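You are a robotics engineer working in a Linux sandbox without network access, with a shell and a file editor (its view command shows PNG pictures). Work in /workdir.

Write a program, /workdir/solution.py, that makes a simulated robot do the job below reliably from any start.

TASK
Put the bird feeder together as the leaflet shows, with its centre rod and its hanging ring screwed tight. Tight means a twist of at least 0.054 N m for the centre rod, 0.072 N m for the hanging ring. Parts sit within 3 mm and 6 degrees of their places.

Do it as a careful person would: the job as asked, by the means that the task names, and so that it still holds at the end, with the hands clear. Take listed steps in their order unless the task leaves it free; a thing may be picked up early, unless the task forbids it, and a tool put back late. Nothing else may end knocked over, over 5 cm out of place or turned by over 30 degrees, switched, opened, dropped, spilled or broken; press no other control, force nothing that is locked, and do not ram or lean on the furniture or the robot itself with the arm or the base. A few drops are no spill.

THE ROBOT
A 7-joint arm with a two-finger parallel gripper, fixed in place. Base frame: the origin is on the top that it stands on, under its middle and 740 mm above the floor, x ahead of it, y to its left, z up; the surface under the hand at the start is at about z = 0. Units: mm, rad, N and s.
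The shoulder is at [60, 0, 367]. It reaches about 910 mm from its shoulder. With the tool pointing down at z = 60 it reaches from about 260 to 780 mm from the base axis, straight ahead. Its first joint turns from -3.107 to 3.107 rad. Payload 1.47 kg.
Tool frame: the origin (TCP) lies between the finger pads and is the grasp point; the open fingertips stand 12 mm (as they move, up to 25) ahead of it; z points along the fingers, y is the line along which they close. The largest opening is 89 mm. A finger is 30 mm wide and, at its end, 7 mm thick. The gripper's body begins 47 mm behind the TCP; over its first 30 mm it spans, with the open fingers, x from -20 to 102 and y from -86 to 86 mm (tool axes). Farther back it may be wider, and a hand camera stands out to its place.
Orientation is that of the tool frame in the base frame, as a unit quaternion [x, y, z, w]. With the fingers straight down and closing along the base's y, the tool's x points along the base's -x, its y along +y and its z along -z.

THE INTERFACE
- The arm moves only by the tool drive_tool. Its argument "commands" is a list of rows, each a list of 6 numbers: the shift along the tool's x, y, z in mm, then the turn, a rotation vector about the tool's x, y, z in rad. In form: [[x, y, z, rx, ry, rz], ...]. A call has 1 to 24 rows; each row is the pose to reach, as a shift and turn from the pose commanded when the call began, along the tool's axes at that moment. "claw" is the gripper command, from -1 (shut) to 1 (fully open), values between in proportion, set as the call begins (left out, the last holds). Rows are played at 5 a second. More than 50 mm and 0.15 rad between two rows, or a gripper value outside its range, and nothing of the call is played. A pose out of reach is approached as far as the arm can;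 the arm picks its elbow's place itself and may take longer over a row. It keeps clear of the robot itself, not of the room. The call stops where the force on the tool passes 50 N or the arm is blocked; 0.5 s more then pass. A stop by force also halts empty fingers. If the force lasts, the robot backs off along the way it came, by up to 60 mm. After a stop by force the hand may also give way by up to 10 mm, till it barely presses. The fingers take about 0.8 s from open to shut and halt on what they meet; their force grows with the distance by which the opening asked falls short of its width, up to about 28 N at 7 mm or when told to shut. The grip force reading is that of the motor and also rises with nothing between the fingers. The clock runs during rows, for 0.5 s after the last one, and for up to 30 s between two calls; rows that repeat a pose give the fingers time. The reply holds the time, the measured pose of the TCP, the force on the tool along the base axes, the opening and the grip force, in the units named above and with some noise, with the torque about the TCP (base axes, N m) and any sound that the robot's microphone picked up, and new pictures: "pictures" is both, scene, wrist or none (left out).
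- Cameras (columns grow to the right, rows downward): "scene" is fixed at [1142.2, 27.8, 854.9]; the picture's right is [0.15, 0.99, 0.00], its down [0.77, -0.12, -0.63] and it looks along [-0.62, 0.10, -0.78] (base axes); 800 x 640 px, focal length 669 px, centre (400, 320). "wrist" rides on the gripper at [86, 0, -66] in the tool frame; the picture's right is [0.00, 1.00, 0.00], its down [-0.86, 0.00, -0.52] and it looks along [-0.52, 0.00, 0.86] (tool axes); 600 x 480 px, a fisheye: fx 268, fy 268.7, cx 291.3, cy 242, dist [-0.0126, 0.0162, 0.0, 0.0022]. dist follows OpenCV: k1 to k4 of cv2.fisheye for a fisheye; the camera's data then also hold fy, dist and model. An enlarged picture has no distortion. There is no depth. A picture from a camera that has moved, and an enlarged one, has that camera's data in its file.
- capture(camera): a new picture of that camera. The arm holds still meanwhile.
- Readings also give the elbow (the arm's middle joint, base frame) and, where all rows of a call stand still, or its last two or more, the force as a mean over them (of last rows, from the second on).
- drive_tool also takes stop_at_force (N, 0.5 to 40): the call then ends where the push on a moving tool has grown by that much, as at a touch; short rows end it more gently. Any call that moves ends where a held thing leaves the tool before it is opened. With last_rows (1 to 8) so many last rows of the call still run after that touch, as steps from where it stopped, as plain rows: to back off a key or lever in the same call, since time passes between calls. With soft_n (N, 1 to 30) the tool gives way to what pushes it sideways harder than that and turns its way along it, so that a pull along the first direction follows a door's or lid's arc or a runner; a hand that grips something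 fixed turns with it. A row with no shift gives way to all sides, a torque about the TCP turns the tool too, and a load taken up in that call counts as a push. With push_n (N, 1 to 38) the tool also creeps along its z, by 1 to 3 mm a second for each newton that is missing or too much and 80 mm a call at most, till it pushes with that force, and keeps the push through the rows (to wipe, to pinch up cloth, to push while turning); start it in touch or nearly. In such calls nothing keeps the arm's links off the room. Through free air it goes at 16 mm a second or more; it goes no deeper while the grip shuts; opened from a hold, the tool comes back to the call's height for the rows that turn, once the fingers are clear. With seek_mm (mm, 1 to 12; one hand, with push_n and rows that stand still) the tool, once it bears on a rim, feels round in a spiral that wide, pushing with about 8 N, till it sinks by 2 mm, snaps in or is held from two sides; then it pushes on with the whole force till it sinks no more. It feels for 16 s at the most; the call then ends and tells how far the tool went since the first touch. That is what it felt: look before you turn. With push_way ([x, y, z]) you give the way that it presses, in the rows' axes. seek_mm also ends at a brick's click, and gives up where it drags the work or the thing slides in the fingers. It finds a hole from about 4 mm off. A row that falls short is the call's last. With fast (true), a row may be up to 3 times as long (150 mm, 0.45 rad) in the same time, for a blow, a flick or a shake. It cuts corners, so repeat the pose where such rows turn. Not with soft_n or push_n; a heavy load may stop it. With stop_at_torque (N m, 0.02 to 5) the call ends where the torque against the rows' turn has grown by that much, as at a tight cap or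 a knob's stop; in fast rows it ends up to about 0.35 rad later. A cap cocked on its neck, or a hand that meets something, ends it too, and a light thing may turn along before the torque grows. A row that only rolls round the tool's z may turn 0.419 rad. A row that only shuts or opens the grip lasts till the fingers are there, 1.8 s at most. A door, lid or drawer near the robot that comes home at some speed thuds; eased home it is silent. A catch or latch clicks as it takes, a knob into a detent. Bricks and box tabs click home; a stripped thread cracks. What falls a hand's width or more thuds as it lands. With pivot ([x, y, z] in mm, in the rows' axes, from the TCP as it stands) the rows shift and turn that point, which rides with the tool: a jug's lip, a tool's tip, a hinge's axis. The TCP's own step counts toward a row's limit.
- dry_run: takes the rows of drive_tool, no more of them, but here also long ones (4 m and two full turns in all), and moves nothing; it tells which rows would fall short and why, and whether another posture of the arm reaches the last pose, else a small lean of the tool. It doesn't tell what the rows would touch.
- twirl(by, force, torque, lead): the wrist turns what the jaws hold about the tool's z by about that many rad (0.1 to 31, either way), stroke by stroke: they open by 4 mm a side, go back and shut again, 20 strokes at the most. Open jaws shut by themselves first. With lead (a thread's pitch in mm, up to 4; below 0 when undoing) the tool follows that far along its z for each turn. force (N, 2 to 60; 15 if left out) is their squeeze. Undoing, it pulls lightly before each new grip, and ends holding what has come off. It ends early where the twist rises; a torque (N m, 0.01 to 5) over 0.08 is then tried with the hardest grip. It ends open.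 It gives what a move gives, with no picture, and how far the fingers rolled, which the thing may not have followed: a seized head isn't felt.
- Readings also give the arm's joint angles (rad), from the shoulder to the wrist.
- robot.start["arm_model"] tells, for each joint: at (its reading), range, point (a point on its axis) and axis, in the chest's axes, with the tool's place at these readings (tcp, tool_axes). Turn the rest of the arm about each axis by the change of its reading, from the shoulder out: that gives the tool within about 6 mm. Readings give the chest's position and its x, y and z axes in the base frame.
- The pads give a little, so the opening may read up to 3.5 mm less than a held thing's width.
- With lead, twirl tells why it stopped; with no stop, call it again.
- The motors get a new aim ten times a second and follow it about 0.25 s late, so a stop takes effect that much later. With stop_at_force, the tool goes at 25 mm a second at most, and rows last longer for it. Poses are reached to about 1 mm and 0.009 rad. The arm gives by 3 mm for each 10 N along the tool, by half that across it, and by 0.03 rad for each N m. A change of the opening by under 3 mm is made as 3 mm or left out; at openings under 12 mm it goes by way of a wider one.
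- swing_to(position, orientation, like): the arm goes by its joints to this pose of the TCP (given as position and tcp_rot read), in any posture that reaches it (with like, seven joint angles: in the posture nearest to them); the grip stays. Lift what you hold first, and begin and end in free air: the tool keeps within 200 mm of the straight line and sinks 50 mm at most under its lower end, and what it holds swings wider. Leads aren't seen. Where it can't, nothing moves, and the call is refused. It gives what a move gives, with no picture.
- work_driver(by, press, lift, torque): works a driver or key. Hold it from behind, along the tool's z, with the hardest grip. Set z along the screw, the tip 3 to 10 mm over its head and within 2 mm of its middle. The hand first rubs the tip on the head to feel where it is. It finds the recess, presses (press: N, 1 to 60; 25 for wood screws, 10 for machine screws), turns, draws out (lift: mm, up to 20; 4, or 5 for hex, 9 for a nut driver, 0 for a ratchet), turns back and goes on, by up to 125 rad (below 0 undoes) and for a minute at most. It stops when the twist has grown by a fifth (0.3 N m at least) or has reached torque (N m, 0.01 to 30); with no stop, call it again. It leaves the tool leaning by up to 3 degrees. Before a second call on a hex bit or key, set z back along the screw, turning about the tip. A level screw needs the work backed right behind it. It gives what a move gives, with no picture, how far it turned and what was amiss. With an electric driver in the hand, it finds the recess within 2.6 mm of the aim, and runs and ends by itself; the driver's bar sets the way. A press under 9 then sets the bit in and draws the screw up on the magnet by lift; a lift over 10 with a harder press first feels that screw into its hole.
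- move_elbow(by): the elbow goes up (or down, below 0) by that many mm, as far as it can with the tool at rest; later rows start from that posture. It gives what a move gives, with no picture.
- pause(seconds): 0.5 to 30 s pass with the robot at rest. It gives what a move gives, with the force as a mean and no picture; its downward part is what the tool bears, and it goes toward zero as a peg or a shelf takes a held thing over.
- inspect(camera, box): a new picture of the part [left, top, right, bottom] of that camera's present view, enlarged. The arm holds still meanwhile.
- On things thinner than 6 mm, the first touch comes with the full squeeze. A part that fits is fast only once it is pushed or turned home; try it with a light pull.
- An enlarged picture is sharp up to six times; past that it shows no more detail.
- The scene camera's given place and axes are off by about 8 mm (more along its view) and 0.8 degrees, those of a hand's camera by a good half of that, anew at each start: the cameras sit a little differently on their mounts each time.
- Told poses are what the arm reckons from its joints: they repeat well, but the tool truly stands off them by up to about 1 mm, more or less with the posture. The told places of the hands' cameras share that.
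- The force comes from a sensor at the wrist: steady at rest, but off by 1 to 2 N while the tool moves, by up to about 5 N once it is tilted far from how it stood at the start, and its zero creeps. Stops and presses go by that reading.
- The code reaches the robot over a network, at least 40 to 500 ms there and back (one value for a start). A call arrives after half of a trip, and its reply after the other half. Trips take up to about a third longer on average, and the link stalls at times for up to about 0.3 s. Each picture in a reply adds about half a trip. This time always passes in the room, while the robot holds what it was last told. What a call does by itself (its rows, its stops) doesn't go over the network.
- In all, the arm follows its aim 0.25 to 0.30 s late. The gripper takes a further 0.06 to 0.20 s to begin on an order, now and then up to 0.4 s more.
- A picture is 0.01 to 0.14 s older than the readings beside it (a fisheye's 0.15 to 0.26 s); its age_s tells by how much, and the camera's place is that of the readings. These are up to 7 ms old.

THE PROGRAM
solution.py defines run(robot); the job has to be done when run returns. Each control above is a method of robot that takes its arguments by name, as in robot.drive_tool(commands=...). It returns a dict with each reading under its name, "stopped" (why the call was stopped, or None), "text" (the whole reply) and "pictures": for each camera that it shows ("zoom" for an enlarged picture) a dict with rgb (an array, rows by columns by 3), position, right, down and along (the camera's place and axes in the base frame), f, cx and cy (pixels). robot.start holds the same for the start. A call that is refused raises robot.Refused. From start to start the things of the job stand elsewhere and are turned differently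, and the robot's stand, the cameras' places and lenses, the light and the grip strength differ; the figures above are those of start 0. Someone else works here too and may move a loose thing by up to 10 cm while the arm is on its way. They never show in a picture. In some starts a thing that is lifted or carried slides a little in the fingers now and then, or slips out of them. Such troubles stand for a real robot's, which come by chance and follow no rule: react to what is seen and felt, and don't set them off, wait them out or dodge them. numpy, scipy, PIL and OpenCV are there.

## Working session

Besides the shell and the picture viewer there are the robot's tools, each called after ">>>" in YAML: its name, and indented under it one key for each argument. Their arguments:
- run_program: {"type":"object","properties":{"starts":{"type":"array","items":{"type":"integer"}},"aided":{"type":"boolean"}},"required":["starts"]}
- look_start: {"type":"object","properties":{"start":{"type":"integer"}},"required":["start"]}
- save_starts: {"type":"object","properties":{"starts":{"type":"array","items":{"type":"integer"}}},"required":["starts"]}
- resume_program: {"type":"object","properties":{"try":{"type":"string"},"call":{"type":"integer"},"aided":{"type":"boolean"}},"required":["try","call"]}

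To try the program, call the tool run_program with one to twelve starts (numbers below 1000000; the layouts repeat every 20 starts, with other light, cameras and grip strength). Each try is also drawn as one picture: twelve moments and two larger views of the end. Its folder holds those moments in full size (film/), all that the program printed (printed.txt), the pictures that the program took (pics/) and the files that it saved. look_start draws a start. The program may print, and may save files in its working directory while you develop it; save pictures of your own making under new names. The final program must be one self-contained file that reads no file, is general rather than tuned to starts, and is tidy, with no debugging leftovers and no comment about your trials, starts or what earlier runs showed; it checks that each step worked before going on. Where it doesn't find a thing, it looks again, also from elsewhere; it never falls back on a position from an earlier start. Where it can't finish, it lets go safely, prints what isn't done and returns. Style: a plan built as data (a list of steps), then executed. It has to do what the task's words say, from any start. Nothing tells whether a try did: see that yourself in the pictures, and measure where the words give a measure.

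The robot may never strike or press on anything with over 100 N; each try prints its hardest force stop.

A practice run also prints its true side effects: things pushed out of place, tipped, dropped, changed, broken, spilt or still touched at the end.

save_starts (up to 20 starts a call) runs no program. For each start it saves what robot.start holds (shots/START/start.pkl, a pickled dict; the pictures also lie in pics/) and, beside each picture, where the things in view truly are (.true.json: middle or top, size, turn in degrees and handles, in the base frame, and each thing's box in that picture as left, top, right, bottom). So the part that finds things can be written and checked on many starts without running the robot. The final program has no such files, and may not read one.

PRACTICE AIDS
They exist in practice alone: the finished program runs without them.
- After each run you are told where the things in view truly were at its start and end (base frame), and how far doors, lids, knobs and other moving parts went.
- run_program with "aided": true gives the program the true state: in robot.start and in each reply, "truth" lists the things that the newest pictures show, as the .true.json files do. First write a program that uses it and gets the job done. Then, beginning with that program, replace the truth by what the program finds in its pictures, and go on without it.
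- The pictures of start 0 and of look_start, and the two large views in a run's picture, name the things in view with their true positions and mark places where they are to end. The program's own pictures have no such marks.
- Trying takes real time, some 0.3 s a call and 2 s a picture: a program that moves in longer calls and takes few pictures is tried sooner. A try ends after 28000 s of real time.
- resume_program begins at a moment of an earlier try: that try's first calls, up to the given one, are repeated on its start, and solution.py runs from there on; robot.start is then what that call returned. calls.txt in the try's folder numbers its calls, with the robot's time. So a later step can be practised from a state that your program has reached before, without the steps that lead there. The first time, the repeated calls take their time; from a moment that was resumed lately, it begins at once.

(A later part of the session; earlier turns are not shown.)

```bash
cd /workdir; cat src/c_vision.py
```

```text
# ---------------------------------------------------------------- seeing

class View:
    """A picture with the pose of its camera (x right, y down, z ahead).

    tint is the table's colour in it; slack tells by how much its place may be off against the other pictures'.
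    """

    def __init__(self, picture, tool=None, mount=None, covers=(), tint=(-0.08, 0.08, 0)):
        self.rgb, self.tint, self.slack = picture["rgb"], tint, 0.0
        self.focal = np.array([picture["f"], picture.get("fy", picture["f"])])
        self.middle = np.array([picture["cx"], picture["cy"]])
        self.bend = picture.get("dist") if picture.get("model") == "fisheye" else None
        self.size = np.array(self.rgb.shape[1::-1])
        self.tool, self.covers = tool, list(covers)
        self.pose = told_pose(picture) if tool is None else tool @ mount
        self.tones = np.sqrt(self.rgb.astype(np.float32) + 4) * 16
        self.tones *= 170 / np.percentile(self.tones, 75)
        self.cache = {}
        self.open = self.inside(np.dstack(np.meshgrid(*map(np.arange, self.size)))).astype(np.float32)

    @property
    def eye(self):
        return self.pose[:3, 3]

    def pixels(self, local):
        """Picture places of points given in the camera's frame."""
        if self.bend is None:
            flat = local[..., :2] / np.maximum(local[..., 2:], 1e-3)
        else:
            out = norm(local[..., :2], axis=-1, keepdims=True) + 1e-9
            angle = np.arctan2(out, local[..., 2:])
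            flat = local[..., :2] / out * angle * np.polyval([*self.bend[::-1], 1], angle ** 2)
        return self.middle + self.focal * flat

    def project(self, points):
        return self.pixels((points - self.eye) @ self.pose[:3, :3])

    def inside(self, pixels, margin=4):
        within = ((pixels > margin) & (pixels < self.size - 1 - margin)).all(-1)
        if self.bend is not None:
            within &= norm(pixels - self.middle, axis=-1) < 1.07 * self.focal[0] - margin
        return within

    def scale(self, point):
        """Pixels to a millimetre at a point."""
        offset = point - self.eye
        return self.focal[0] / max(norm(offset) if self.bend is not None else offset @ self.pose[:3, 2], 1.0)

    def blurred(self, sigma):
        sigma = round(max(sigma, 0.8), 1)
        if sigma not in self.cache:
            self.cache[sigma] = cv2.GaussianBlur(self.tones, (0, 0), sigma)
        return self.cache[sigma]

    def colours(self):
        """Red and blue against green, and the brightness against the picture's, as logarithms."""
        logs = np.log(cv2.GaussianBlur(self.rgb.astype(np.float32), (0, 0), 1.0) + 6)
        green = logs[..., 1:2]
        return np.concatenate([logs[..., [0, 2]] - green, green - np.percentile(green, 65)], -1)

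    def likeness(self, kind):
        """From 0 to 1, how much each pixel has the colour of a kind of part."""
        if kind not in self.cache:
            middle, spread = COLOURS[kind]
            self.cache[kind] = np.exp(-0.5 * (((self.colours() - self.tint - middle) / spread) ** 2).sum(-1)).astype(np.float32)
        return self.cache[kind]

    def without(self, bodies):
        """A copy in which a search passes over the bodies."""
        view = copy.copy(self)
        view.open = self.open.copy()
        for body in (*self.covers, *bodies):
            for solid in body.shape.solids:
                local = carry(inv(self.pose) @ body.pose, solid.points)
                local = local[local[:, 2] > 0.3 * norm(local, axis=1)]
                if len(local) > 2 and solid.vertices[:, 2].max() > body.shape.floor:
                    hull = cv2.convexHull(self.pixels(local).round().astype(np.int32))
                    cv2.fillConvexPoly(view.open, hull, 0)
                    cv2.polylines(view.open, [hull], True, 0, 2)
        return view

    def sees(self, points, covers=()):
        seen = self.inside(self.project(points))
        for body in (*self.covers, *covers):
            if not body.shape.clear and seen.any():
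                seen[seen] = ~body.hides(points[seen], self.eye)
        return seen


def told_pose(picture):
    u, _, v = np.linalg.svd(np.array([picture["right"], picture["down"], picture["along"]]).T)
    return pose(picture["position"], u @ v)


def sample(image, pixels):
    """The image's values at any array of picture places."""
    flat = np.clip(pixels, -1e4, 1e4).reshape(-1, 2).astype(np.float32)
    grid = np.resize(flat, (len(flat) // 2048 + 1, 2048, 2))
    values = cv2.remap(image, grid, None, cv2.INTER_LINEAR, borderMode=cv2.BORDER_REPLICATE)
    return values.reshape(grid.shape[0] * 2048, -1)[:len(flat)].reshape(*pixels.shape[:-1], -1)


def visible_edges(body, view, covers, spacing=6.0):
    """The body's edge points that the view shows, so many pixels apart or more, with their normals in the picture."""
    eye, step = carry(inv(body.pose), view.eye), max(spacing / view.scale(body.centre), 0.8)
    points, ways = body.shape.outline(eye, step)
    shown = ~body.shape.hides(points, eye)
    points, ways = carry(body.pose, points[shown]), ways[shown] @ body.pose[:3, :3].T
    course = (view.project(points + 0.1 * step * ways) - view.project(points)) / 0.1
    shares = np.minimum(norm(course, axis=1) / spacing, 1) * view.sees(points, covers)
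    kept = np.diff(np.cumsum(shares).round(), prepend=0) > 0
    return points[kept], unit(course[kept])[:, ::-1] * (-1, 1)


@dataclass
class Match:
    """Edge points of a body and where one view shows edges next to them."""
    points: np.ndarray
    normals: np.ndarray
    pixels: np.ndarray
    weights: np.ndarray
    scale: float

    def misses(self, view, points):
        return ((view.project(points) - self.pixels) * self.normals).sum(-1) / self.scale


def match_edges(body, view, covers, window):
    points, normals = visible_edges(body, view, covers)
    scale = view.scale(body.centre)
    if not len(points):
        return Match(points, normals, normals, np.zeros(0), scale)
    pixels, reach = view.project(points), max(window * scale, 1.5)
    steps = np.arange(-reach - 1, reach + 1.01, 0.5)
    across = pixels[:, None] + steps[:, None] * normals[:, None]
    course = (normals[:, ::-1] * (1, -1))[:, None]
    profile = np.mean([sample(view.blurred(0.8), across + k * course) for k in (-2, 0, 2)], 0)
    slope, steps = norm(profile[:, 2:] - profile[:, :-2], axis=2), steps[1:-1]
    peaks = (slope[:, 1:-1] >= slope[:, 2:]) & (slope[:, 1:-1] >= slope[:, :-2])
    merit = peaks * np.sqrt(slope[:, 1:-1]) * np.exp(-0.85 * (steps[1:-1] / reach) ** 2)
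    best, rows = merit.argmax(1) + 1, np.arange(len(points))
    before, top, after = (slope[rows, best + k] for k in (-1, 0, 1))
    offset = steps[best] + np.clip(0.25 * (before - after) / np.minimum(before - 2 * top + after, -1e-6), -0.3, 0.3)
    weights = np.clip((top - 1.8) / 4, 0, 1) * (merit.max(1) > 0)
    return Match(points, normals, pixels + offset[:, None] * normals, weights, scale)


def edge_hits(body, view, covers, within=0.6):
    """For each visible point of the body's outline, whether the picture has an edge there; and its normal."""
    match = match_edges(body, view, covers, 2 * within + view.slack)
    near = abs(match.misses(view, match.points)) < max(within, 0.8 / match.scale) + view.slack / 2
    return np.minimum(2 * match.weights, 1) * near, match.normals


def borne_out(body, views, covers=(), within=0.6):
    return np.concatenate([edge_hits(body, view, covers, within)[0] for view in views])


def evidence(body, view, covers):
    """The outline's points that a picture bears out, less the others. Many that run the same way count as a few."""
    hits, normals = edge_hits(body, view, covers)
    return ((2 * hits - 1) * np.minimum(14 / (abs(normals @ normals.T) > 0.97).sum(1), 1)).sum()


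def support(body, views, covers=(), within=0.6):
    """The share of the body's visible outline that the pictures bear out."""
    hits = borne_out(body, views, covers, within)
    return hits.sum() / max(len(hits), 25)


def fit_outlines(sightings, placed, size, windows, first=None):
    """Fits some numbers, each expected near 0 with a spread of 1, to edges in pictures.

    sightings holds (shape, view, covers); placed(numbers) gives the pose of each shape.
    first holds the poses at which edges are sought the first time, if other than these.
    """
    change = np.zeros(size)
    for window in windows:
        poses, first = first or placed(change), None
        matches = [match_edges(Body(shape, at), view, covers, window) for (shape, view, covers), at in zip(sightings, poses)]
        points = [carry(inv(at), match.points) for at, match in zip(poses, matches)]
        trust = np.concatenate([match.weights * min(1.0, 40 / (len(match.points) + 1)) for match in matches]) / 0.2 ** 2
        if len(trust) < 6:
            break

        def misses(numbers):
            return np.concatenate([match.misses(view, carry(at, local)) for match, (_, view, _), at, local
                                   in zip(matches, sightings, placed(numbers), points)])

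        for _ in range(4):
            miss = misses(change)
            slopes = np.array([(misses(change + 1e-3 * step) - miss) / 1e-3 for step in np.eye(size)]).T
            weights = trust / (1 + (miss / max(0.35 * window, np.median(abs(miss)))) ** 2)
            change -= np.linalg.solve(slopes.T * weights @ slopes + np.eye(size), slopes.T @ (weights * miss) + change)
    return change


def nudge(numbers, freedom):
    change = numbers * np.array(freedom, float)
    return pose(change[:3], change[3:])


def refine(body, views, freedom, covers=(), axes=None, windows=(1.6, 1.1, 0.8, 0.6)):
    """The body, moved to fit the pictures.

    freedom holds the expected errors in three shifts and three turns along axes;
    these are the base frame's, at the body's middle, if left out.
    """
    axes = pose(body.centre) if axes is None else axes

    def moved(numbers):
        return axes @ nudge(numbers[:6], freedom) @ inv(axes) @ body.pose

    def placed(numbers):
        at = moved(numbers)
        return [shifted(at, view.slack * view.pose[:3, :2] @ numbers[6:]) for view in views]

    return Body(body.shape, moved(fit_outlines([(body.shape, view, covers) for view in views], placed, 8, windows)))


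def best_fit(body, rivals, views, freedom, covers, axes=None):
    """The body as fitted where it is, and its support. A rival place wins if it fits clearly better, and worse in no view."""
    fits = [refine(start, views, freedom, covers, axes) for start in (body, *rivals)]
    merits = np.array([[evidence(fit, view, covers) for view in views] for fit in fits])
    gains = merits - merits[0]
    margins = gains.sum(1) + 2 * np.minimum(gains, 0).sum(1) - 12
    dbg("merits", merits.round(0).tolist(), np.array([norm(fit.vertices - fits[0].vertices, axis=1).max() for fit in fits[1:]]).round(1)) if len(rivals) > 1 and margins.max() > -4 else 0
    best = fits[margins.argmax() if margins.max() > 0 else 0]
    return best, support(best, views, covers)


def refit(body, views, freedom, covers, reach, swing):
    return best_fit(body, [search(body, views, reach, swing, covers, finest=0.7)], views, freedom, covers)


def contrasts(body, views, covers, shifts, step):
    """For each shift of the body and each point of its outline, how strongly the picture changes across it."""
    columns = [np.zeros((len(shifts), 1))]
    for view in views:
        reach = max(0.6 * step * view.scale(body.centre), 1.2)
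        points, normals = visible_edges(body, view, covers, max(7.0, 2 * reach))
        if len(points):
            pixels, image = view.project(points + shifts[:, None]), view.blurred(0.45 * reach)
            change = norm(sample(image, pixels + reach * normals) - sample(image, pixels - reach * normals), axis=2)
            columns.append(change / (change + 14) * sample(view.open, pixels)[..., 0])
    return np.hstack(columns)


def turned(body, pivot, rotation):
    return Body(body.shape, pose(pivot, rotation) @ pose(-pivot) @ body.pose)


def best_of(bodies, views, covers, shifts, step):
    """Of some bodies, each tried at some shifts, the one whose outline shows best."""
    best = -np.inf, None
    for body in bodies:
        merits = (contrasts(body, views, covers, shifts, step) - 0.25).sum(1)
        best = max(best, (merits.max(), Body(body.shape, shifted(body.pose, shifts[merits.argmax()]))), key=score)
    return best[1]


def grid(reach, step):
    count = int(np.ceil(reach / step - 1e-6))
    return np.arange(-count, count + 1) * step


def plane_grid(reach, step):
    x, y = np.meshgrid(grid(reach[0], step), grid(reach[1], step))
    return np.stack([x, y, 0 * x], -1)


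def search(body, views, reach, swing=0.0, covers=(), axes=None, finest=1.0):
    """Slides and turns the body in the x-y plane of axes to where its outline shows best."""
    axes = pose(body.centre) if axes is None else axes
    pivot, step = carry(inv(body.pose), axes[:3, 3]), max(finest, reach / 10, body.shape.radius * swing / 24)
    while True:
        turns = [turned(body, carry(body.pose, pivot), angle * axes[:3, 2]) for angle in grid(swing, 1.5 * step / body.shape.radius)]
        body = best_of(turns, views, covers, plane_grid((reach, reach), step).reshape(-1, 3) @ axes[:3, :3].T, step)
        if step <= finest:
            return body
        reach, swing = 1.5 * step, min(swing, 2 * step / body.shape.radius)
        step = max(finest, step / 2.5)


def at_best_range(body, view, reach):
    """Moves the body toward the camera or away from it, to where its outline has the size that the picture shows."""
    sight = unit(body.centre - view.eye)
    bodies = [Body(body.shape, shifted(body.pose, length * sight)) for length in grid(reach, 1.5)]
    return search(best_of(bodies, [view], (), plane_grid((5, 5), 1.0).reshape(-1, 3), 1.0), [view], 2, 0.03, finest=0.7)


def register(view, body, reach, covers=()):
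    """Corrects the pose of a picture that is up to reach off, so that it shows a body where that is."""
    axes, pixel = pose(body.centre, view.pose[:3, :3]), max(1 / view.scale(body.centre), 0.5)
    seen = search(body, [view], reach, reach / 1000, covers, axes, 1.4 * pixel)
    freedom = reach * np.array([1, 1, 1, 0.002, 0.002, 0.002])
    seen = refine(seen, [view], freedom, covers, axes, pixel * np.array([4, 4, 3, 3, 2, 2, 1.5]))
    view.pose = body.pose @ inv(seen.pose) @ view.pose


def greenest_spot(views):
    """Where on the table the pictures show the largest patch of the base's green."""
    points, green = plane_grid((700, 900), 6.0) + (400, 0, 14), 0
    for view in views:
        pixels = view.project(points)
        green = green + sample(view.likeness("base"), pixels)[..., 0] * view.inside(pixels)
    green = cv2.GaussianBlur(green.astype(np.float32), (0, 0), 7.5)
    return points.reshape(-1, 3)[green.argmax()] * (1, 1, 0)


def colouring(body, views, kind, shifts=np.zeros((1, 3))):
    """For each shift of the body, how much its inside has the colour of its kind in every picture."""
    points = carry(body.pose, body.shape.core) + shifts[:, None]
    shares = [sample(view.likeness(kind) * view.open, view.project(points))[..., 0].mean(1) for view in views]
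    return np.mean(shares, 0)


def resting(kind, tilt, yaw, place):
    """A loose part tipped about its x axis, with its middle over a place on which it rests."""
    body = Body(SHAPES[kind], spin(yaw) @ pose(rotation=(tilt, 0, 0)))
    body.pose = shifted(body.pose, place - (*body.centre[:2], body.vertices[:, 2].min()))
    return body


def hunt(kind, views, middle, reach, tilt):
    """The likeliest places of a loose part within reach of a point."""
    shape, step = SHAPES[kind], 4.0
    shifts, finds = plane_grid((reach, reach), step).reshape(-1, 3), []
    period = 2 * np.pi if tilt else 2 * np.pi / len(KINDS[kind].turns)
    for yaw in np.arange(0, period, min(1.6 * step / shape.radius, 0.5)):
        body = resting(kind, tilt, yaw, middle)
        colour = 0.15 + colouring(body, views, kind, shifts)
        near = np.argsort(-colour)[:len(shifts) // (1 if kind in ("pane", "rod") else 12)]
        scores = colour[near] * contrasts(body, views, (), shifts[near], step).mean(1) ** 2
        finds += [(scores[k], Body(shape, shifted(body.pose, shifts[near[k]]))) for k in np.argsort(-scores)[:6]]
    chosen = []
    for _, body in sorted(finds, key=score, reverse=True):
        if len(chosen) < 3 and not any(alike(body, other) for other in chosen):
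            chosen.append(body)
    return chosen


def alike(a, b):
    return norm(a.centre - b.centre) < 0.5 * a.shape.radius and a.pose[:3, 2] @ b.pose[:3, 2] > 0.7


def lean_into_place(body, views, covers, reach):
    """Fits a part that may lie in any way: it is turned about one axis after another, and slid all ways each time."""
    for step, swing in ((reach / 4, 0.3), (reach / 7, 0.15), (0.7, 0.06)):
        shifts = np.array(list(itertools.product(grid(4 * step, step), repeat=3)))
        for axis in (UP, *around(UP, 4)[:2] @ turn((0, 0, heading(body.pose))).T):
            turns = [turned(body, body.centre, angle * axis) for angle in grid(swing, 1.3 * step / body.shape.radius)]
            body = best_of(turns, views, covers, shifts[shifts[:, 2] >= min(-2 * step - body.vertices[:, 2].min(), 0)], step)
    return refine(body, views, (1.5, 1.5, 1.5, 0.04, 0.04, 0.04), covers, windows=(1.2, 0.9, 0.7, 0.6))
```

```bash
cd /workdir; cat src/d_arm.py
```

```text
# ---------------------------------------------------------------- the arm

LINK_RADIUS = 58.0
LINE, SWING = "line", "swing"
ROUGHLY_KNOWN = {"leaflet": 12.0, "stand": 1.5}
GUIDES = ("base", "rack", "tray")


class Joints:
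    """The arm's model: where its tool and links stand at given joint angles."""

    def __init__(self, start):
        model = start["arm_model"]
        chest = pose(start["chest position"], np.array(start["chest axes"]).T)
        self.points = carry(chest, model["point"])
        self.axes = unit(np.array(model["axis"]) @ chest[:3, :3].T)
        self.tool = chest @ pose(model["tcp"], np.array(model["tool_axes"]).T)
        self.at = np.array(model["at"])
        self.low, self.high = np.array(model["range"]).T + [[0.08], [-0.08]]

    def forward(self, angles):
        """The tool's pose, and a point and the direction of each joint's axis."""
        rotation, shift, points, axes = np.eye(3), np.zeros(3), [], []
        for point, axis, angle in zip(self.points, self.axes, angles - self.at):
            points.append(rotation @ point + shift)
            axes.append(rotation @ axis)
            rotation = rotation @ turn(axis * angle)
            shift = points[-1] - rotation @ point
        return pose(shift, rotation) @ self.tool, np.array(points), np.array(axes)

    def bearing(self, point):
        return np.arctan2(*(point - self.points[0])[1::-1])

    def wrist_turn(self, tool):
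        """About how far the last joint stands from its middle at a tool pose."""
        level = turn(np.cross(tool[:3, 2], -UP)) @ tool[:3, :3]
        return wrap(self.bearing(carry(tool, (0, 0, -200))) - heading(level))

    def solve(self, tool):
        """Joint angles for a tool pose with the elbow and the forearm about upright, or None."""
        angles = np.array([self.bearing(carry(tool, (0, 0, -200))), 0, 0, 2.1, 0, 1.1, self.wrist_turn(tool)])
        upright = np.diag([0, 0, 0.02, 0, 0.012, 0, 0])
        for _ in range(25):
            now, points, axes = self.forward(angles)
            miss = np.r_[(tool - now)[:3, 3] / 300, cv2.Rodrigues(tool[:3, :3] @ now[:3, :3].T)[0][:, 0]]
            slopes = np.r_[np.cross(axes, now[:3, 3] - points).T / 300, axes.T, upright]
            step = np.linalg.solve(slopes.T @ slopes + 1e-4 * np.eye(7), slopes.T @ np.r_[miss, -upright @ angles])
            if norm(miss) < 3e-3 and norm(step) < 0.03:
                return angles
            angles = np.clip(angles + step * min(1.0, 0.5 / norm(step)), self.low, self.high)
        return None

    def strain(self, angles):
        """How awkward a posture is: near a joint's end, stretched out at elbow or wrist, or twisted."""
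        room = np.minimum(angles - self.low, self.high - angles)
        stretch = max(0.75 - angles[3], 0) + max(0.35 - abs(angles[5]), 0)
        return np.maximum(0.45 - room, 0).sum() + stretch + 0.1 * (angles[2] ** 2 + angles[4] ** 2)

    def links(self, angles):
        """Points along the middle of the arm, from the shoulder to the wrist."""
        tool, points, _ = self.forward(angles)
        chain = [points[1], points[2], points[3], points[5], carry(tool, (0, 0, -245)), carry(tool, (0, 0, -170))]
        return np.vstack([along(a, b, 30) for a, b in zip(chain, chain[1:])])


def between(start, goal, share):
    """The pose at a share of the straight way from start to goal."""
    return start @ pose(share * carry(inv(start), goal[:3, 3]), share * turn_of(inv(start) @ goal))


def distance(a, b):
    """How unlike two poses are, with a turn counted 100 mm out from its axis."""
    return apart(a, b) + 100 * norm(turn_of(inv(a) @ b))


def backed(tool, length):
    return tool @ pose((0, 0, -length))


class Arm:
    """Moves the arm, works the fingers and takes pictures. held is the part in the fingers, in the tool's frame."""

    def __init__(self, robot):
        self.robot = robot
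        self.joints = Joints(robot.start)
        self.held = self.scene = None
        self.read(robot.start)
        self.mount = inv(self.tool) @ told_pose(robot.start["pictures"]["wrist"])
        self.lens = View(robot.start["pictures"]["wrist"])
        self.tint = self.lens.tint

    def read(self, reply, way=()):
        """Takes in a reply. Rows count from the commanded pose, the aim: it is kept track of along their way."""
        self.tool = pose(reply["position"], Rotation.from_quat(reply["tcp_rot"]).as_matrix())
        if reply["stopped"]:
            way = [between(a, b, share) for a, b in zip(way, way[1:]) for share in np.linspace(0, 1, 21)]
            way = sorted(way, key=lambda at: -distance(at, self.tool))
        close = way and distance(way[-1], self.tool) < 6
        self.aim = between(way[-1], self.tool, 0.15) if close else self.tool
        self.angles = np.array(reply["joint angles"])
        self.opening = reply["finger_gap"]
        self.force, self.moment = np.array(reply["ft_force"]), np.array(reply["moment"])
        self.stopped = reply["stopped"]
        if self.held and self.opening < 1.2:
            self.held, place = None, self.load.centre
            raise Trouble("the part slipped out of the fingers", place)
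        return reply

    @property
    def hand(self):
        return Body(hand_shape(round(self.opening)), self.tool)

    @property
    def load(self):
        """The part in the fingers, where it is now."""
        return Body(self.held.shape, self.tool @ self.held.pose)

    def drive(self, rows, **options):
        rows = [[float(value) for value in row] for row in rows]
        way = [self.aim] + [self.aim @ pose(row[:3], row[3:]) for row in rows]
        return self.read(self.robot.drive_tool(commands=rows, **options), way)

    def line(self, goal, stride=35.0, rest=1, **options):
        """Goes straight to a pose; tells whether it got there without a stop."""
        while True:
            change = inv(self.aim) @ goal
            row = np.r_[change[:3, 3], turn_of(change)]
            count = int(max(norm(row[:3]) / stride, norm(row[3:]) / 0.13)) + 1
            shares = np.minimum(np.arange(1, count + rest + 1) / count, 1)[:24]
            self.drive(np.outer(shares, row), **options)
            if self.stopped or shares[-1] == 1:
                return not self.stopped

    def path(self, poses, **options):
        changes = [inv(self.aim) @ at for at in poses]
        self.drive([np.r_[change[:3, 3], turn_of(change)] for change in changes], **options)

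    def roll(self, angle, position, stride, **options):
        """Turns the tool about its own z at a position close by, and rests."""
        count = int(abs(angle) / stride) + 1
        shares = np.minimum(np.arange(count + 3) / count, 1)
        self.drive([np.r_[carry(inv(self.aim), position), 0, 0, share * angle] for share in shares], **options)

    def rest(self):
        """Lets the arm come to rest, so that its readings hold for a picture."""
        self.drive([np.zeros(6)])

    def swing(self, goal, angles):
        orientation = Rotation.from_matrix(goal[:3, :3]).as_quat()
        self.read(self.robot.swing_to(position=goal[:3, 3].tolist(), orientation=orientation.tolist(), like=angles.tolist()), [goal])

    def fingers(self, opening):
        self.drive([np.zeros(6)] * 2, claw=float(np.clip(2 * opening / WIDEST - 1, -1, 1)))

    def enlarge(self, camera, lens, local, margin):
        """A camera's picture, enlarged around some points that are given in its own frame."""
        pixels = lens.pixels(local)
        half = np.clip(np.ptp(pixels, axis=0).max() / 2 + margin * lens.focal[0] / norm(local.mean(0)), 30, 190)
        middle = np.clip((pixels.min(0) + pixels.max(0)) / 2, half, lens.size - half)
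        box = np.r_[middle - half, middle + half].astype(int).tolist()
        return self.robot.inspect(camera=camera, box=box)["pictures"]["zoom"]

    def look(self, points, margin):
        """The hand camera's view of some points."""
        picture = self.enlarge("wrist", self.lens, carry(inv(self.tool @ self.mount), points), margin)
        return View(picture, self.tool, self.mount, [Body(hand_shape(round(self.opening), False), self.tool)], self.tint)

    def watch(self, points, margin):
        """The fixed camera's view of some points."""
        view = View(self.enlarge("scene", self.scene, carry(inv(self.scene.pose), points), margin), covers=[self.hand])
        view.pose = self.scene.pose
        return view


class Space:
    """What stands on the table, and the ways that keep clear of it."""

    def __init__(self, arm):
        self.arm, self.joints = arm, arm.joints
        self.things = {name: Body(SHAPES[name], np.eye(4)) for name in ("stand", "mast")}

    def others(self, *names):
        return [body for name, body in self.things.items() if name not in names]

    def bearer(self, point):
        """The name of the base or the tray that lies under a point, if any."""
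        low = (point * (1, 1, 0) + 2 * UP)[None]
        return next((name for name in GUIDES if self.things[name].distance(low)[0] < 0), None)

    def floor_at(self, point):
        bearer = self.bearer(point)
        return SHAPES[bearer].floor if bearer else 0.0

    def move(self, guide, place):
        """Notes a new place of the base or a tray, and so of all that stands on it."""
        change = level(place) @ inv(self.things[guide].pose)
        for body in [body for body in self.others("stand", "mast", "leaflet") if self.bearer(body.centre) == guide]:
            body.pose = change @ body.pose

    def clear(self, body, margin, skip=()):
        """Whether a body keeps a margin from the table and the things, and more from the leaflet."""
        if body.vertices[:, 2].min() < min(margin, 10):
            return False
        for name, other in self.things.items():
            need = margin + ROUGHLY_KNOWN.get(name, 0)
            if name not in skip and gap_between(body, other, need) < need:
                return False
        return True

    def vacant(self, kind, place, name):
        """Whether no part, the named one aside, is in the way of one of that kind at a pose."""
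        body = Body(SHAPES[kind], place)
        return all(gap_between(body, other, 0) > -1.5 and other.distance(carry(place, body.shape.core)).min() > -0.5
                   for other in self.others(name, *GUIDES))

    def links_clear(self, angles, margin):
        links = self.joints.links(angles)
        tall = [body for name, body in self.things.items() if name in ("leaflet", "mast", "rod 1")]
        return min([links[:, 2].min()] + [body.distance(links).min() for body in tall]) > LINK_RADIUS + margin

    def hand_clear(self, tool, opening, margin):
        """Whether the hand and its load are clear of everything at a pose."""
        held = self.arm.held
        bodies = [Body(hand_shape(round(opening)), tool)] + ([Body(held.shape, tool @ held.pose)] if held else [])
        return all(self.clear(body, margin) for body in bodies)

    def free(self, tool, angles, opening, margin):
        return self.links_clear(angles, min(margin, 15)) and self.hand_clear(tool, opening, margin)

    def leg(self, start, angles, goal):
        """How the arm can go from one pose to another: (manner, goal, its angles), or None."""
        ends = self.joints.solve(goal)
        if ends is None:
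            return None
        sliding = apart(start, goal) < 270 and norm(turn_of(inv(start) @ goal)) < 0.15
        straight = abs(ends - angles).max() < (1.8 if sliding else 0.7) and (sliding or abs(angles[2]) < 0.35)
        length = max(apart(start, goal), 200 * abs(ends - angles).max())
        for share in np.linspace(0, 1, int(length / 18) + 2)[1:]:
            now = angles + share * (ends - angles)
            tool = between(start, goal, share) if straight else self.joints.forward(now)[0]
            margin = np.clip(0.25 * length * min(share, 1 - share), 3, 12 if straight else 30)
            if not self.free(tool, now, self.arm.opening, margin):
                return None
        return LINE if straight else SWING, goal, ends

    def routes(self, goal):
        """Clear ways to a pose, as lists of legs: the lowest and most direct first."""
        start, known = self.arm.tool, {}

        def exits(tool):
            lifts = [(h, raised(tool, h)) for h in (0, 50, 110, 180, 260)]
            return lifts + [(h + 30, backed(tool, h)) for h in (70, 150) if tool[2, 2] > -0.98]

        middles = [(0, None)] + [(cost + 150, tool) for cost, tool in self.waypoints(start, goal)]
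        ways = itertools.product(enumerate(exits(start)), enumerate(middles), enumerate(exits(goal)))
        for way in sorted(ways, key=lambda way: sum(cost for _, (cost, _) in way)):
            stops = [((k, index), tool) for k, (index, (_, tool)) in enumerate(way) if index] + [("goal", goal)]
            legs, name, tool, angles = [], "start", start, self.arm.angles
            for next_name, next_tool in stops:
                if (name, next_name) not in known:
                    known[name, next_name] = self.leg(tool, angles, next_tool)
                if known[name, next_name] is None:
                    break
                legs.append(known[name, next_name])
                name, (_, tool, angles) = next_name, legs[-1]
            else:
                yield legs

    def waypoints(self, start, goal):
        """Poses high over the middle of the work, with the hand pointing down."""
        middle = self.things["base"].centre if "base" in self.things else start[:3, 3]
        bearing = self.joints.bearing(middle)
        yaw = bearing - (self.joints.wrist_turn(start) + self.joints.wrist_turn(goal)) / 2
        place = self.joints.points[0][:2] + 420 * np.array([np.cos(bearing), np.sin(bearing)])
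        return [(z - 350, pose((*place, z), pointing_down(yaw))) for z in (350, 430, 520)]

    def travel(self, goal):
        """Goes through free air to a pose; where the robot refuses a swing, it tries another way."""
        for refusals in range(4):
            legs = next(itertools.islice(self.routes(goal), 3 * refusals, None), None)
            if legs is None:
                break
            try:
                for manner, tool, angles in legs:
                    self.arm.swing(tool, angles) if manner == SWING else self.arm.line(tool, 45)
                    if self.arm.stopped or apart(self.arm.tool, tool) > 8:
                        raise Trouble(f"the arm stopped on its way: {self.arm.stopped}")
                return
            except self.arm.robot.Refused:
                dbg("swing refused", xyz(tool), angles)
                continue
        raise Trouble("there is no clear way for the arm")
```

```bash
cd /workdir; cat src/e_sight.py
```

```text
# ---------------------------------------------------------------- finding the things

# Where to look first for the things around the feeder base: in its frame, and how far around.
AROUND_BASE = {"rack": ((220, -90, 0), 90), "tray": ((-260, -20, 0), 90), "leaflet": ((0, 200, 0), 130)}

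# How far a fit may be expected to shift and turn a thing.
FLAT = (3, 3, 0.2, 0.001, 0.001, 0.03)
SLIGHT = (1.5, 1.5, 0.5, 0.001, 0.001, 0.012)
SEATED = (0.6, 0.6, 0.6, 0.008, 0.008, 0.015)
IN_PADS = (1.5, 1.5, 0.3, 0.02, 0.02, 0.02)

# A part counts as seen where the pictures bear out this share of its outline.
SHOWN = 0.6


def kind_of(name):
    return name.split()[0]


class Sight:
    """Looks for the things and keeps their places up to date. feeder names the parts that are in place."""

    def __init__(self, arm, space):
        self.arm, self.space, self.things = arm, space, space.things
        self.feeder = ["base"]

    def viewpoint(self, point, distance, side, pitch, earlier):
        """A free tool pose from which the hand camera faces a point, apart from earlier views."""
        joints, eye, ahead = self.arm.joints, self.arm.mount[:3, 3], self.arm.mount[:3, 2]
        options = itertools.product(np.arange(-2.0, 2.01, 0.25), (-0.3, 0, 0.25, 0.5, 0.75, 1.0), (1.0, 1.3, 1.7))
        screens = [self.things[name] for name in ("leaflet", "stand")]
        for turned, tilt, scale in sorted(options, key=lambda o: abs(o[0] - side) + 1.5 * abs(o[1] - pitch) + 2 * o[2]):
            axes = pointing_down(joints.bearing(point) + turned, tilt)
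            tool = pose(point - axes @ (eye + scale * distance * ahead), axes)
            if any(unit(point - view.eye) @ axes @ ahead > np.cos(0.42) for view in earlier):
                continue
            angles = joints.solve(tool)
            if (angles is not None and joints.strain(angles) < 0.25
                    and not any(body.hides(point[None], carry(tool, eye))[0] for body in screens)
                    and self.space.free(tool, angles, WIDEST, 25)):
                return tool
        raise Trouble("no viewpoint is in reach")

    def views(self, points, distance, margin, sides=(1.0, -1.0), pitch=0.25):
        """Pictures of some points from several sides."""
        views, middle = [], (points.min(0) + points.max(0)) / 2
        for side in sides if self.arm.angles[6] * sides[0] < 0 else sides[::-1]:
            self.space.travel(self.viewpoint(middle, distance, side, pitch, views))
            self.arm.rest()
            views.append(self.arm.look(points, margin))
        return views

    def covers(self, *names):
        """All that may hide the named things."""
        return self.space.others(*names) + ([self.arm.load] if self.arm.held else [])

    def shows(self, name, body, views):
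        """How well the pictures bear out a part's outline and colour, from 0 to 1."""
        colour = colouring(body, views, kind_of(name))[0]
        return support(body, views, self.covers(name)) * min(0.4 + 2 * colour, 1)

    # The first look round

    def sketch(self):
        """Places the base, the trays and the leaflet roughly, from the fixed camera."""
        arm, shoulder = self.arm, pose(self.arm.joints.points[0])
        arm.line(raised(arm.tool, max(420 - arm.tool[2, 3], 0)))
        for swing in (0, 0.5, -1.0):
            if swing:
                self.space.travel(shoulder @ spin(swing) @ inv(shoulder) @ arm.tool)
            views = [View(arm.robot.capture(camera="scene")["pictures"]["scene"], covers=[arm.hand])]
            base = search(Body(SHAPES["base"], pose(greenest_spot(views))), views, 25, np.pi / 4, finest=2)
            guesses = [{name: search(Body(SHAPES[name], base.pose @ spin(side) @ pose(place)), views, reach, 0.25, finest=3)
                        for name, (place, reach) in AROUND_BASE.items()} for side in QUARTERS]
            found = max(guesses, key=lambda guess: sum(support(body, views, within=2) for body in guess.values()))
            if min(support(body, views, within=2) for body in (base, found["rack"], found["tray"])) > 0.5:
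                self.things.update(found, base=base)
                for kind, holders in HOLDERS.items():
                    for number, holder in enumerate(holders, 1):
                        self.things[f"{kind} {number}"] = Body(SHAPES[kind], found["rack"].pose @ holder)
                return views[0]
        raise Trouble("the feeder base and the trays were not found")

    def calibrate(self):
        """Finds how the hand camera really sits, from pictures of the base all around.

        The base's x is taken away from the robot, so that the panes that are hardest to reach come first.
        """
        base, mount, views, apparent = self.things["base"], self.arm.mount, [], []
        way = -1 if self.arm.angles[6] > 0 else 1
        for side, pitch, reach in ((1.9, 0, 45), (0.7, 0.5, 20), (-0.5, 0, 20), (-1.9, 0, 20)):
            views += self.views(base.vertices, 230, reach, [way * side], pitch)
            base = at_best_range(search(base, views[-1:], reach, 0.08), views[-1], 18)
            base = refine(base, views[-1:], (5, 5, 5, 0.01, 0.01, 0.03), windows=(2, 1.5, 1, 1))
            dbg("base view %.2f" % support(base, views[-1:]), xyz(base.pose))
            if support(base, views[-1:]) < 0.5:
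                raise Trouble("the feeder base is not where it was seen")
            apparent.append(base.pose)
            base = Body(base.shape, level(base.pose))

        def unpack(numbers):
            return mount @ nudge(numbers[:6], (6,) * 3 + (0.01,) * 3), base.pose @ nudge(numbers[6:], (9, 9, 0.15, 0, 0, 0.03))

        def placed(numbers):
            camera, place = unpack(numbers)
            return [view.pose @ inv(view.tool @ camera) @ place for view in views]

        numbers = fit_outlines([(base.shape, view, ()) for view in views], placed, 12, (1.0, 1.5, 1.0, 1.0, 0.8, 0.8), apparent)
        dbg("calibrated", np.array([support(Body(base.shape, at), [view], within=0.9) for at, view in zip(placed(numbers), views)]), xyz(unpack(numbers)[1]))
        if min(support(Body(base.shape, at), [view], within=0.9) for at, view in zip(placed(numbers), views)) < 0.6:
            raise Trouble("the pictures of the feeder base do not agree")
        self.arm.mount, place = unpack(numbers)
        table = sample(views[1].colours(), views[1].project(base.centre + 108 * around(UP, 60)))
        self.arm.tint = np.median(table, 0) * (1, 1, 0)
        shift = (place - self.things["base"].pose)[:3, 3] * (1, 1, 0)
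        for body in self.space.others("stand", "mast", "base"):
            body.pose = shifted(body.pose, shift)
        outward = self.arm.joints.bearing(place[:3, 3])
        self.things["base"].pose = level(place) @ spin(min(QUARTERS, key=lambda side: abs(wrap(heading(place) + side - outward))))

    def survey(self):
        """Finds the base, the trays, the leaflet and the parts."""
        scene = self.sketch()
        self.calibrate()
        for tray in ("rack", "tray"):
            views = self.relocate(tray, 30)
            names = [step.name for step in PLAN[::-1] if (kind_of(step.name) in HOLDERS) == (tray == "rack")]
            lost = [name for name in names if name not in self.things or self.near(name, self.things[name].pose, views)[0] < SHOWN]
            dbg("survey", tray, xyz(self.things[tray].pose), "lost", lost)
            for name in lost:
                self.things.pop(name, None)
            for name in lost:
                self.spot(name, views, self.things[tray].centre, 230)
        register(scene, Body(Group([self.things["base"], *self.space.others("base", "stand", "mast", "leaflet")]), self.things["base"].pose), 45)
        self.things["leaflet"] = search(self.things["leaflet"], [scene], 35, 0.08, finest=2)
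        self.arm.scene = scene

    # The base and the trays

    def members(self, guide):
        return self.feeder if guide == "base" else [guide]

    def whole(self, guide):
        """The feeder as far as it is built, or a tray, as one body."""
        return Body(Group([self.things[name] for name in self.members(guide)]), self.things[guide].pose)

    def follow(self, guide, views):
        """The pose in which the feeder or a tray appears in pictures, or None if it is not about where it was."""
        body, covers = self.whole(guide), self.covers(*self.members(guide))
        if len(borne_out(body, views, covers)) < 30:
            return body.pose
        seen, shown = refit(body, views, SLIGHT, covers, 6, 0.05)
        dbg("follow", guide, "%.2f" % shown, (xyz(seen.pose) - xyz(body.pose))[:4])
        if shown < 0.42:
            return None
        self.space.move(guide, seen.pose)
        return seen.pose

    def relocate(self, guide, reach=110.0):
        """Looks for the feeder or a tray from two sides; returns the pictures."""
        for reach in (reach, 130):
            body = self.whole(guide)
            views = self.views(body.vertices, 370, max(reach, 60))
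            seen = refine(search(body, views, reach, reach / 300), views, FLAT)
            dbg("relocate", guide, "%.2f" % support(seen, views, within=1.2), xyz(seen.pose))
            if support(seen, views, within=1.2) > 0.5:
                self.space.move(guide, seen.pose)
                return views
        raise Trouble(f"the {guide} was not found")

    # The parts

    def near(self, name, place, views):
        """How well a part shows very near a pose, and the part as it is seen there."""
        body = refine(Body(SHAPES[kind_of(name)], place), views, SEATED, self.covers(name))
        return support(body, views, self.covers(name)), body

    def above(self, name, place, views, reach):
        """The same for a part that may not have sunk all the way down to the pose."""
        lifted = best_of([Body(SHAPES[kind_of(name)], place)], views, self.covers(name), np.outer(np.arange(2, reach), UP), 1.0)
        down, up = (self.near(name, at, views) for at in (place, lifted.pose))
        dbg("above", name, "%.2f" % down[0], (down[1].pose - place)[:3, 3], "%.2f" % up[0], (up[1].pose - place)[2, 3].round(1))
        return up if up[0] > down[0] + 0.12 else down

    def fit_loose(self, name, body, views, reach):
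        """How well a loose part shows, and the part: standing on the floor under it, or else leaning."""
        covers = self.covers(name)
        leaning = lean_into_place(body, views, covers, reach)
        fits = [(self.shows(name, leaning, views) - 0.08, leaning)] if lean(leaning.pose) > 0.06 else []
        for start in (body, leaning):
            if lean(start.pose) < 0.3:
                standing = Body(body.shape, level(start.pose, self.space.floor_at(start.centre)))
                standing = refine(search(standing, views, reach, 0.25, covers), views, FLAT, covers)
                standing.pose = level(standing.pose, self.space.floor_at(standing.centre))
                fits.append((self.shows(name, standing, views), standing))
        best = max(fits, key=score)[1]
        return self.shows(name, best, views), best

    def spot(self, name, views, middle, reach, finds=()):
        """Searches pictures for a part whose place isn't known; tells whether it was found."""
        kind, bare = kind_of(name), [view.without(self.covers(name)) for view in views]
        best = max([(0, None), *finds], key=score)
        for tilt in KINDS[kind].tilts:
            if best[0] < (0.62 if tilt and kind not in HOLDERS else 0.8):
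                for body in hunt(kind, bare, middle * (1, 1, 0) + 3 * UP, reach, rad(tilt)):
                    if best[0] < 0.8:
                        best = max(best, self.fit_loose(name, body, bare, 9), key=score)
        dbg("spot", name, "%.2f" % best[0], best[1] and xyz(best[1].pose))
        if best[0] > 0.5:
            self.things[name] = best[1]
        return best[0] > 0.5

    def find(self, step, place):
        """Looks for a part around a place, then all over the work: in its seat, in a holder or loose."""
        name, kind = step.name, kind_of(step.name)
        middles = sorted((self.things[guide].centre for guide in GUIDES), key=lambda middle: norm(middle - place))
        for middle in (place, *middles):
            middle = middle * (1, 1, 0) + 20 * UP
            views = self.views(middle + 180 * around(UP, 8), 370, 20)
            for guide in GUIDES:
                if norm(self.things[guide].centre - middle) < 220 and self.follow(guide, views) is None:
                    self.relocate(guide)
            seat = self.things["base"].pose @ step.seat
            turns = np.arange(0, np.pi, 0.2) if kind == "ring" else [0]
            finds = [self.above(name, seat @ spin(angle), views, step.mouth - seat[2, 3]) for angle in turns]
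            finds += [self.near(name, self.things["rack"].pose @ holder, views) for holder in HOLDERS.get(kind, ())
                      if self.space.vacant(kind, self.things["rack"].pose @ holder, name)]
            if self.spot(name, views, middle, 210, [find for find in finds if find[0] > SHOWN]):
                return
        raise Trouble("the part was not found")

    def keep(self, name, shown, body, complaint):
        """Notes a part's place if it shows well enough there, and else forgets it."""
        if shown < SHOWN:
            raise Trouble(complaint, self.things.pop(name).centre)
        self.things[name] = body

    def study(self, name):
        """Measures a part that lies or leans, from three sides and close by, starting from several guesses."""
        body, best = self.things[name], (0, None)
        views = self.views(body.vertices, 220, 25, (1.5, 0.0, -1.5), 0.1)
        length = body.pose[:3, np.ptp(body.shape.vertices, axis=0).argmax()]
        for twist in (0 * UP, np.pi * UP, 0.5 * length, -0.5 * length, np.pi * length, 0.2 * UP, -0.2 * UP):
            if best[0] < 0.86:
                seen = self.fit_loose(name, turned(body, body.centre, twist), views, 8)[1]
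                best = max(best, (support(seen, views, self.covers(name)), seen), key=score)
                dbg("study", name, "%.2f" % support(seen, views, self.covers(name)), xyz(seen.pose), seen.centre)
        self.keep(name, *best, "the part is not where it was seen")

    def confirm(self, name):
        """Measures a part from where the hand hovers over it."""
        body = self.things[name]
        views = [self.arm.look(body.vertices, 14)]
        seen, shown = refit(body, views, FLAT, self.covers(name), 5, 0.06)
        dbg("confirm", name, "%.2f" % shown, (xyz(seen.pose) - xyz(body.pose))[:4])
        self.keep(name, shown, seen, "the part is not where it was seen")

    def check(self, name, guide, seat, reach):
        """Looks whether a part that was let go stands at a pose in the guide's frame, or above it."""
        views = [self.arm.look(self.things[name].vertices, 20), self.arm.look(self.whole(guide).vertices, 10)]
        frame = self.follow(guide, views)
        if frame is None:
            views = self.relocate(guide)
            frame = self.things[guide].pose
        shown, seen = self.above(name, frame @ seat, views, reach)
        seen.pose = self.things[guide].pose @ inv(frame) @ seen.pose
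        self.keep(name, shown, seen, "the part does not show in its place")

    def side_view(self, guide, frame):
        """The fixed camera's view of the part in the fingers, set right by the feeder or the tray under it."""
        points = self.arm.load.vertices
        under = guide and Body(self.whole(guide).shape, frame)
        if under:
            points = np.r_[points, under.vertices[norm((under.vertices - points.mean(0))[:, :2], axis=1) < 110]]
        view = self.arm.watch(points, 15)
        if under:
            register(view, under, 6, self.covers(*self.members(guide)))
            dbg("side view %.2f" % support(under, [view], self.covers(*self.members(guide))), carry(inv(view.pose), under.centre) - carry(inv(self.arm.scene.pose), under.centre), 1000 * turn_of(inv(view.pose) @ self.arm.scene.pose))
        view.slack = 0.7 if under else 2.0
        return view

    def measure_load(self, views, grip):
        """Measures how the part sits in the fingers, where it may have slid or rolled; tells whether it shows there."""
        load, covers = self.arm.load, self.space.others()
        pads = pose(carry(load.pose, grip.point), self.arm.tool[:3, :3] @ turn((np.pi / 2, 0, 0)))
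        for reach, swing in ((8, 0.2), (25, 1.2)):
            rivals = [search(load, views, reach, swing, covers, pads, 0.7), load]
            for k, axis in itertools.product((0, 1), np.eye(3)):
                pivot, axis = carry(rivals[k].pose, grip.point), rivals[k].pose[:3, :3] @ axis
                if abs(axis @ pads[:3, 2]) < 0.3:
                    rolls = [turned(rivals[k], pivot, angle * axis) for angle in grid(swing, 0.025)]
                    rivals[k] = best_of(rolls, views, covers, np.zeros((1, 3)), 1.0)
            rivals += [Body(load.shape, raised(load.pose, slide)) for slide in either(4, 8, 12)]
            seen, shown = best_fit(load, rivals, views, IN_PADS, covers, pads)
            if shown > 0.7:
                break
        dbg("load %.2f" % shown, (inv(pads) @ seen.pose @ inv(load.pose) @ pads)[:3, 3], np.degrees(turn_of(inv(pads) @ seen.pose @ inv(load.pose) @ pads)), ["%.2f/%d" % (support(seen, [view], covers), len(borne_out(seen, [view], covers))) for view in views])
        if shown > 0.5:
            self.arm.held = Body(load.shape, inv(self.arm.tool) @ seen.pose)
        return shown > 0.5

    def review(self):
        """Looks at the finished feeder from three sides; names the parts that do not show in their places."""
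        views = self.views(self.whole("base").vertices, 330, 15, (1.7, 0.0, -1.7), 0.5)
        if self.follow("base", views) is None:
            return list(self.feeder)
        hits = {name: borne_out(self.things[name], views, self.covers(name), 1.5) for name in self.feeder}
        dbg("review", {name: (len(hit), round(hit.mean(), 2) if len(hit) else 0) for name, hit in hits.items()})
        return [name for name, hit in hits.items() if len(hit) > 30 and hit.mean() < 0.3]
```

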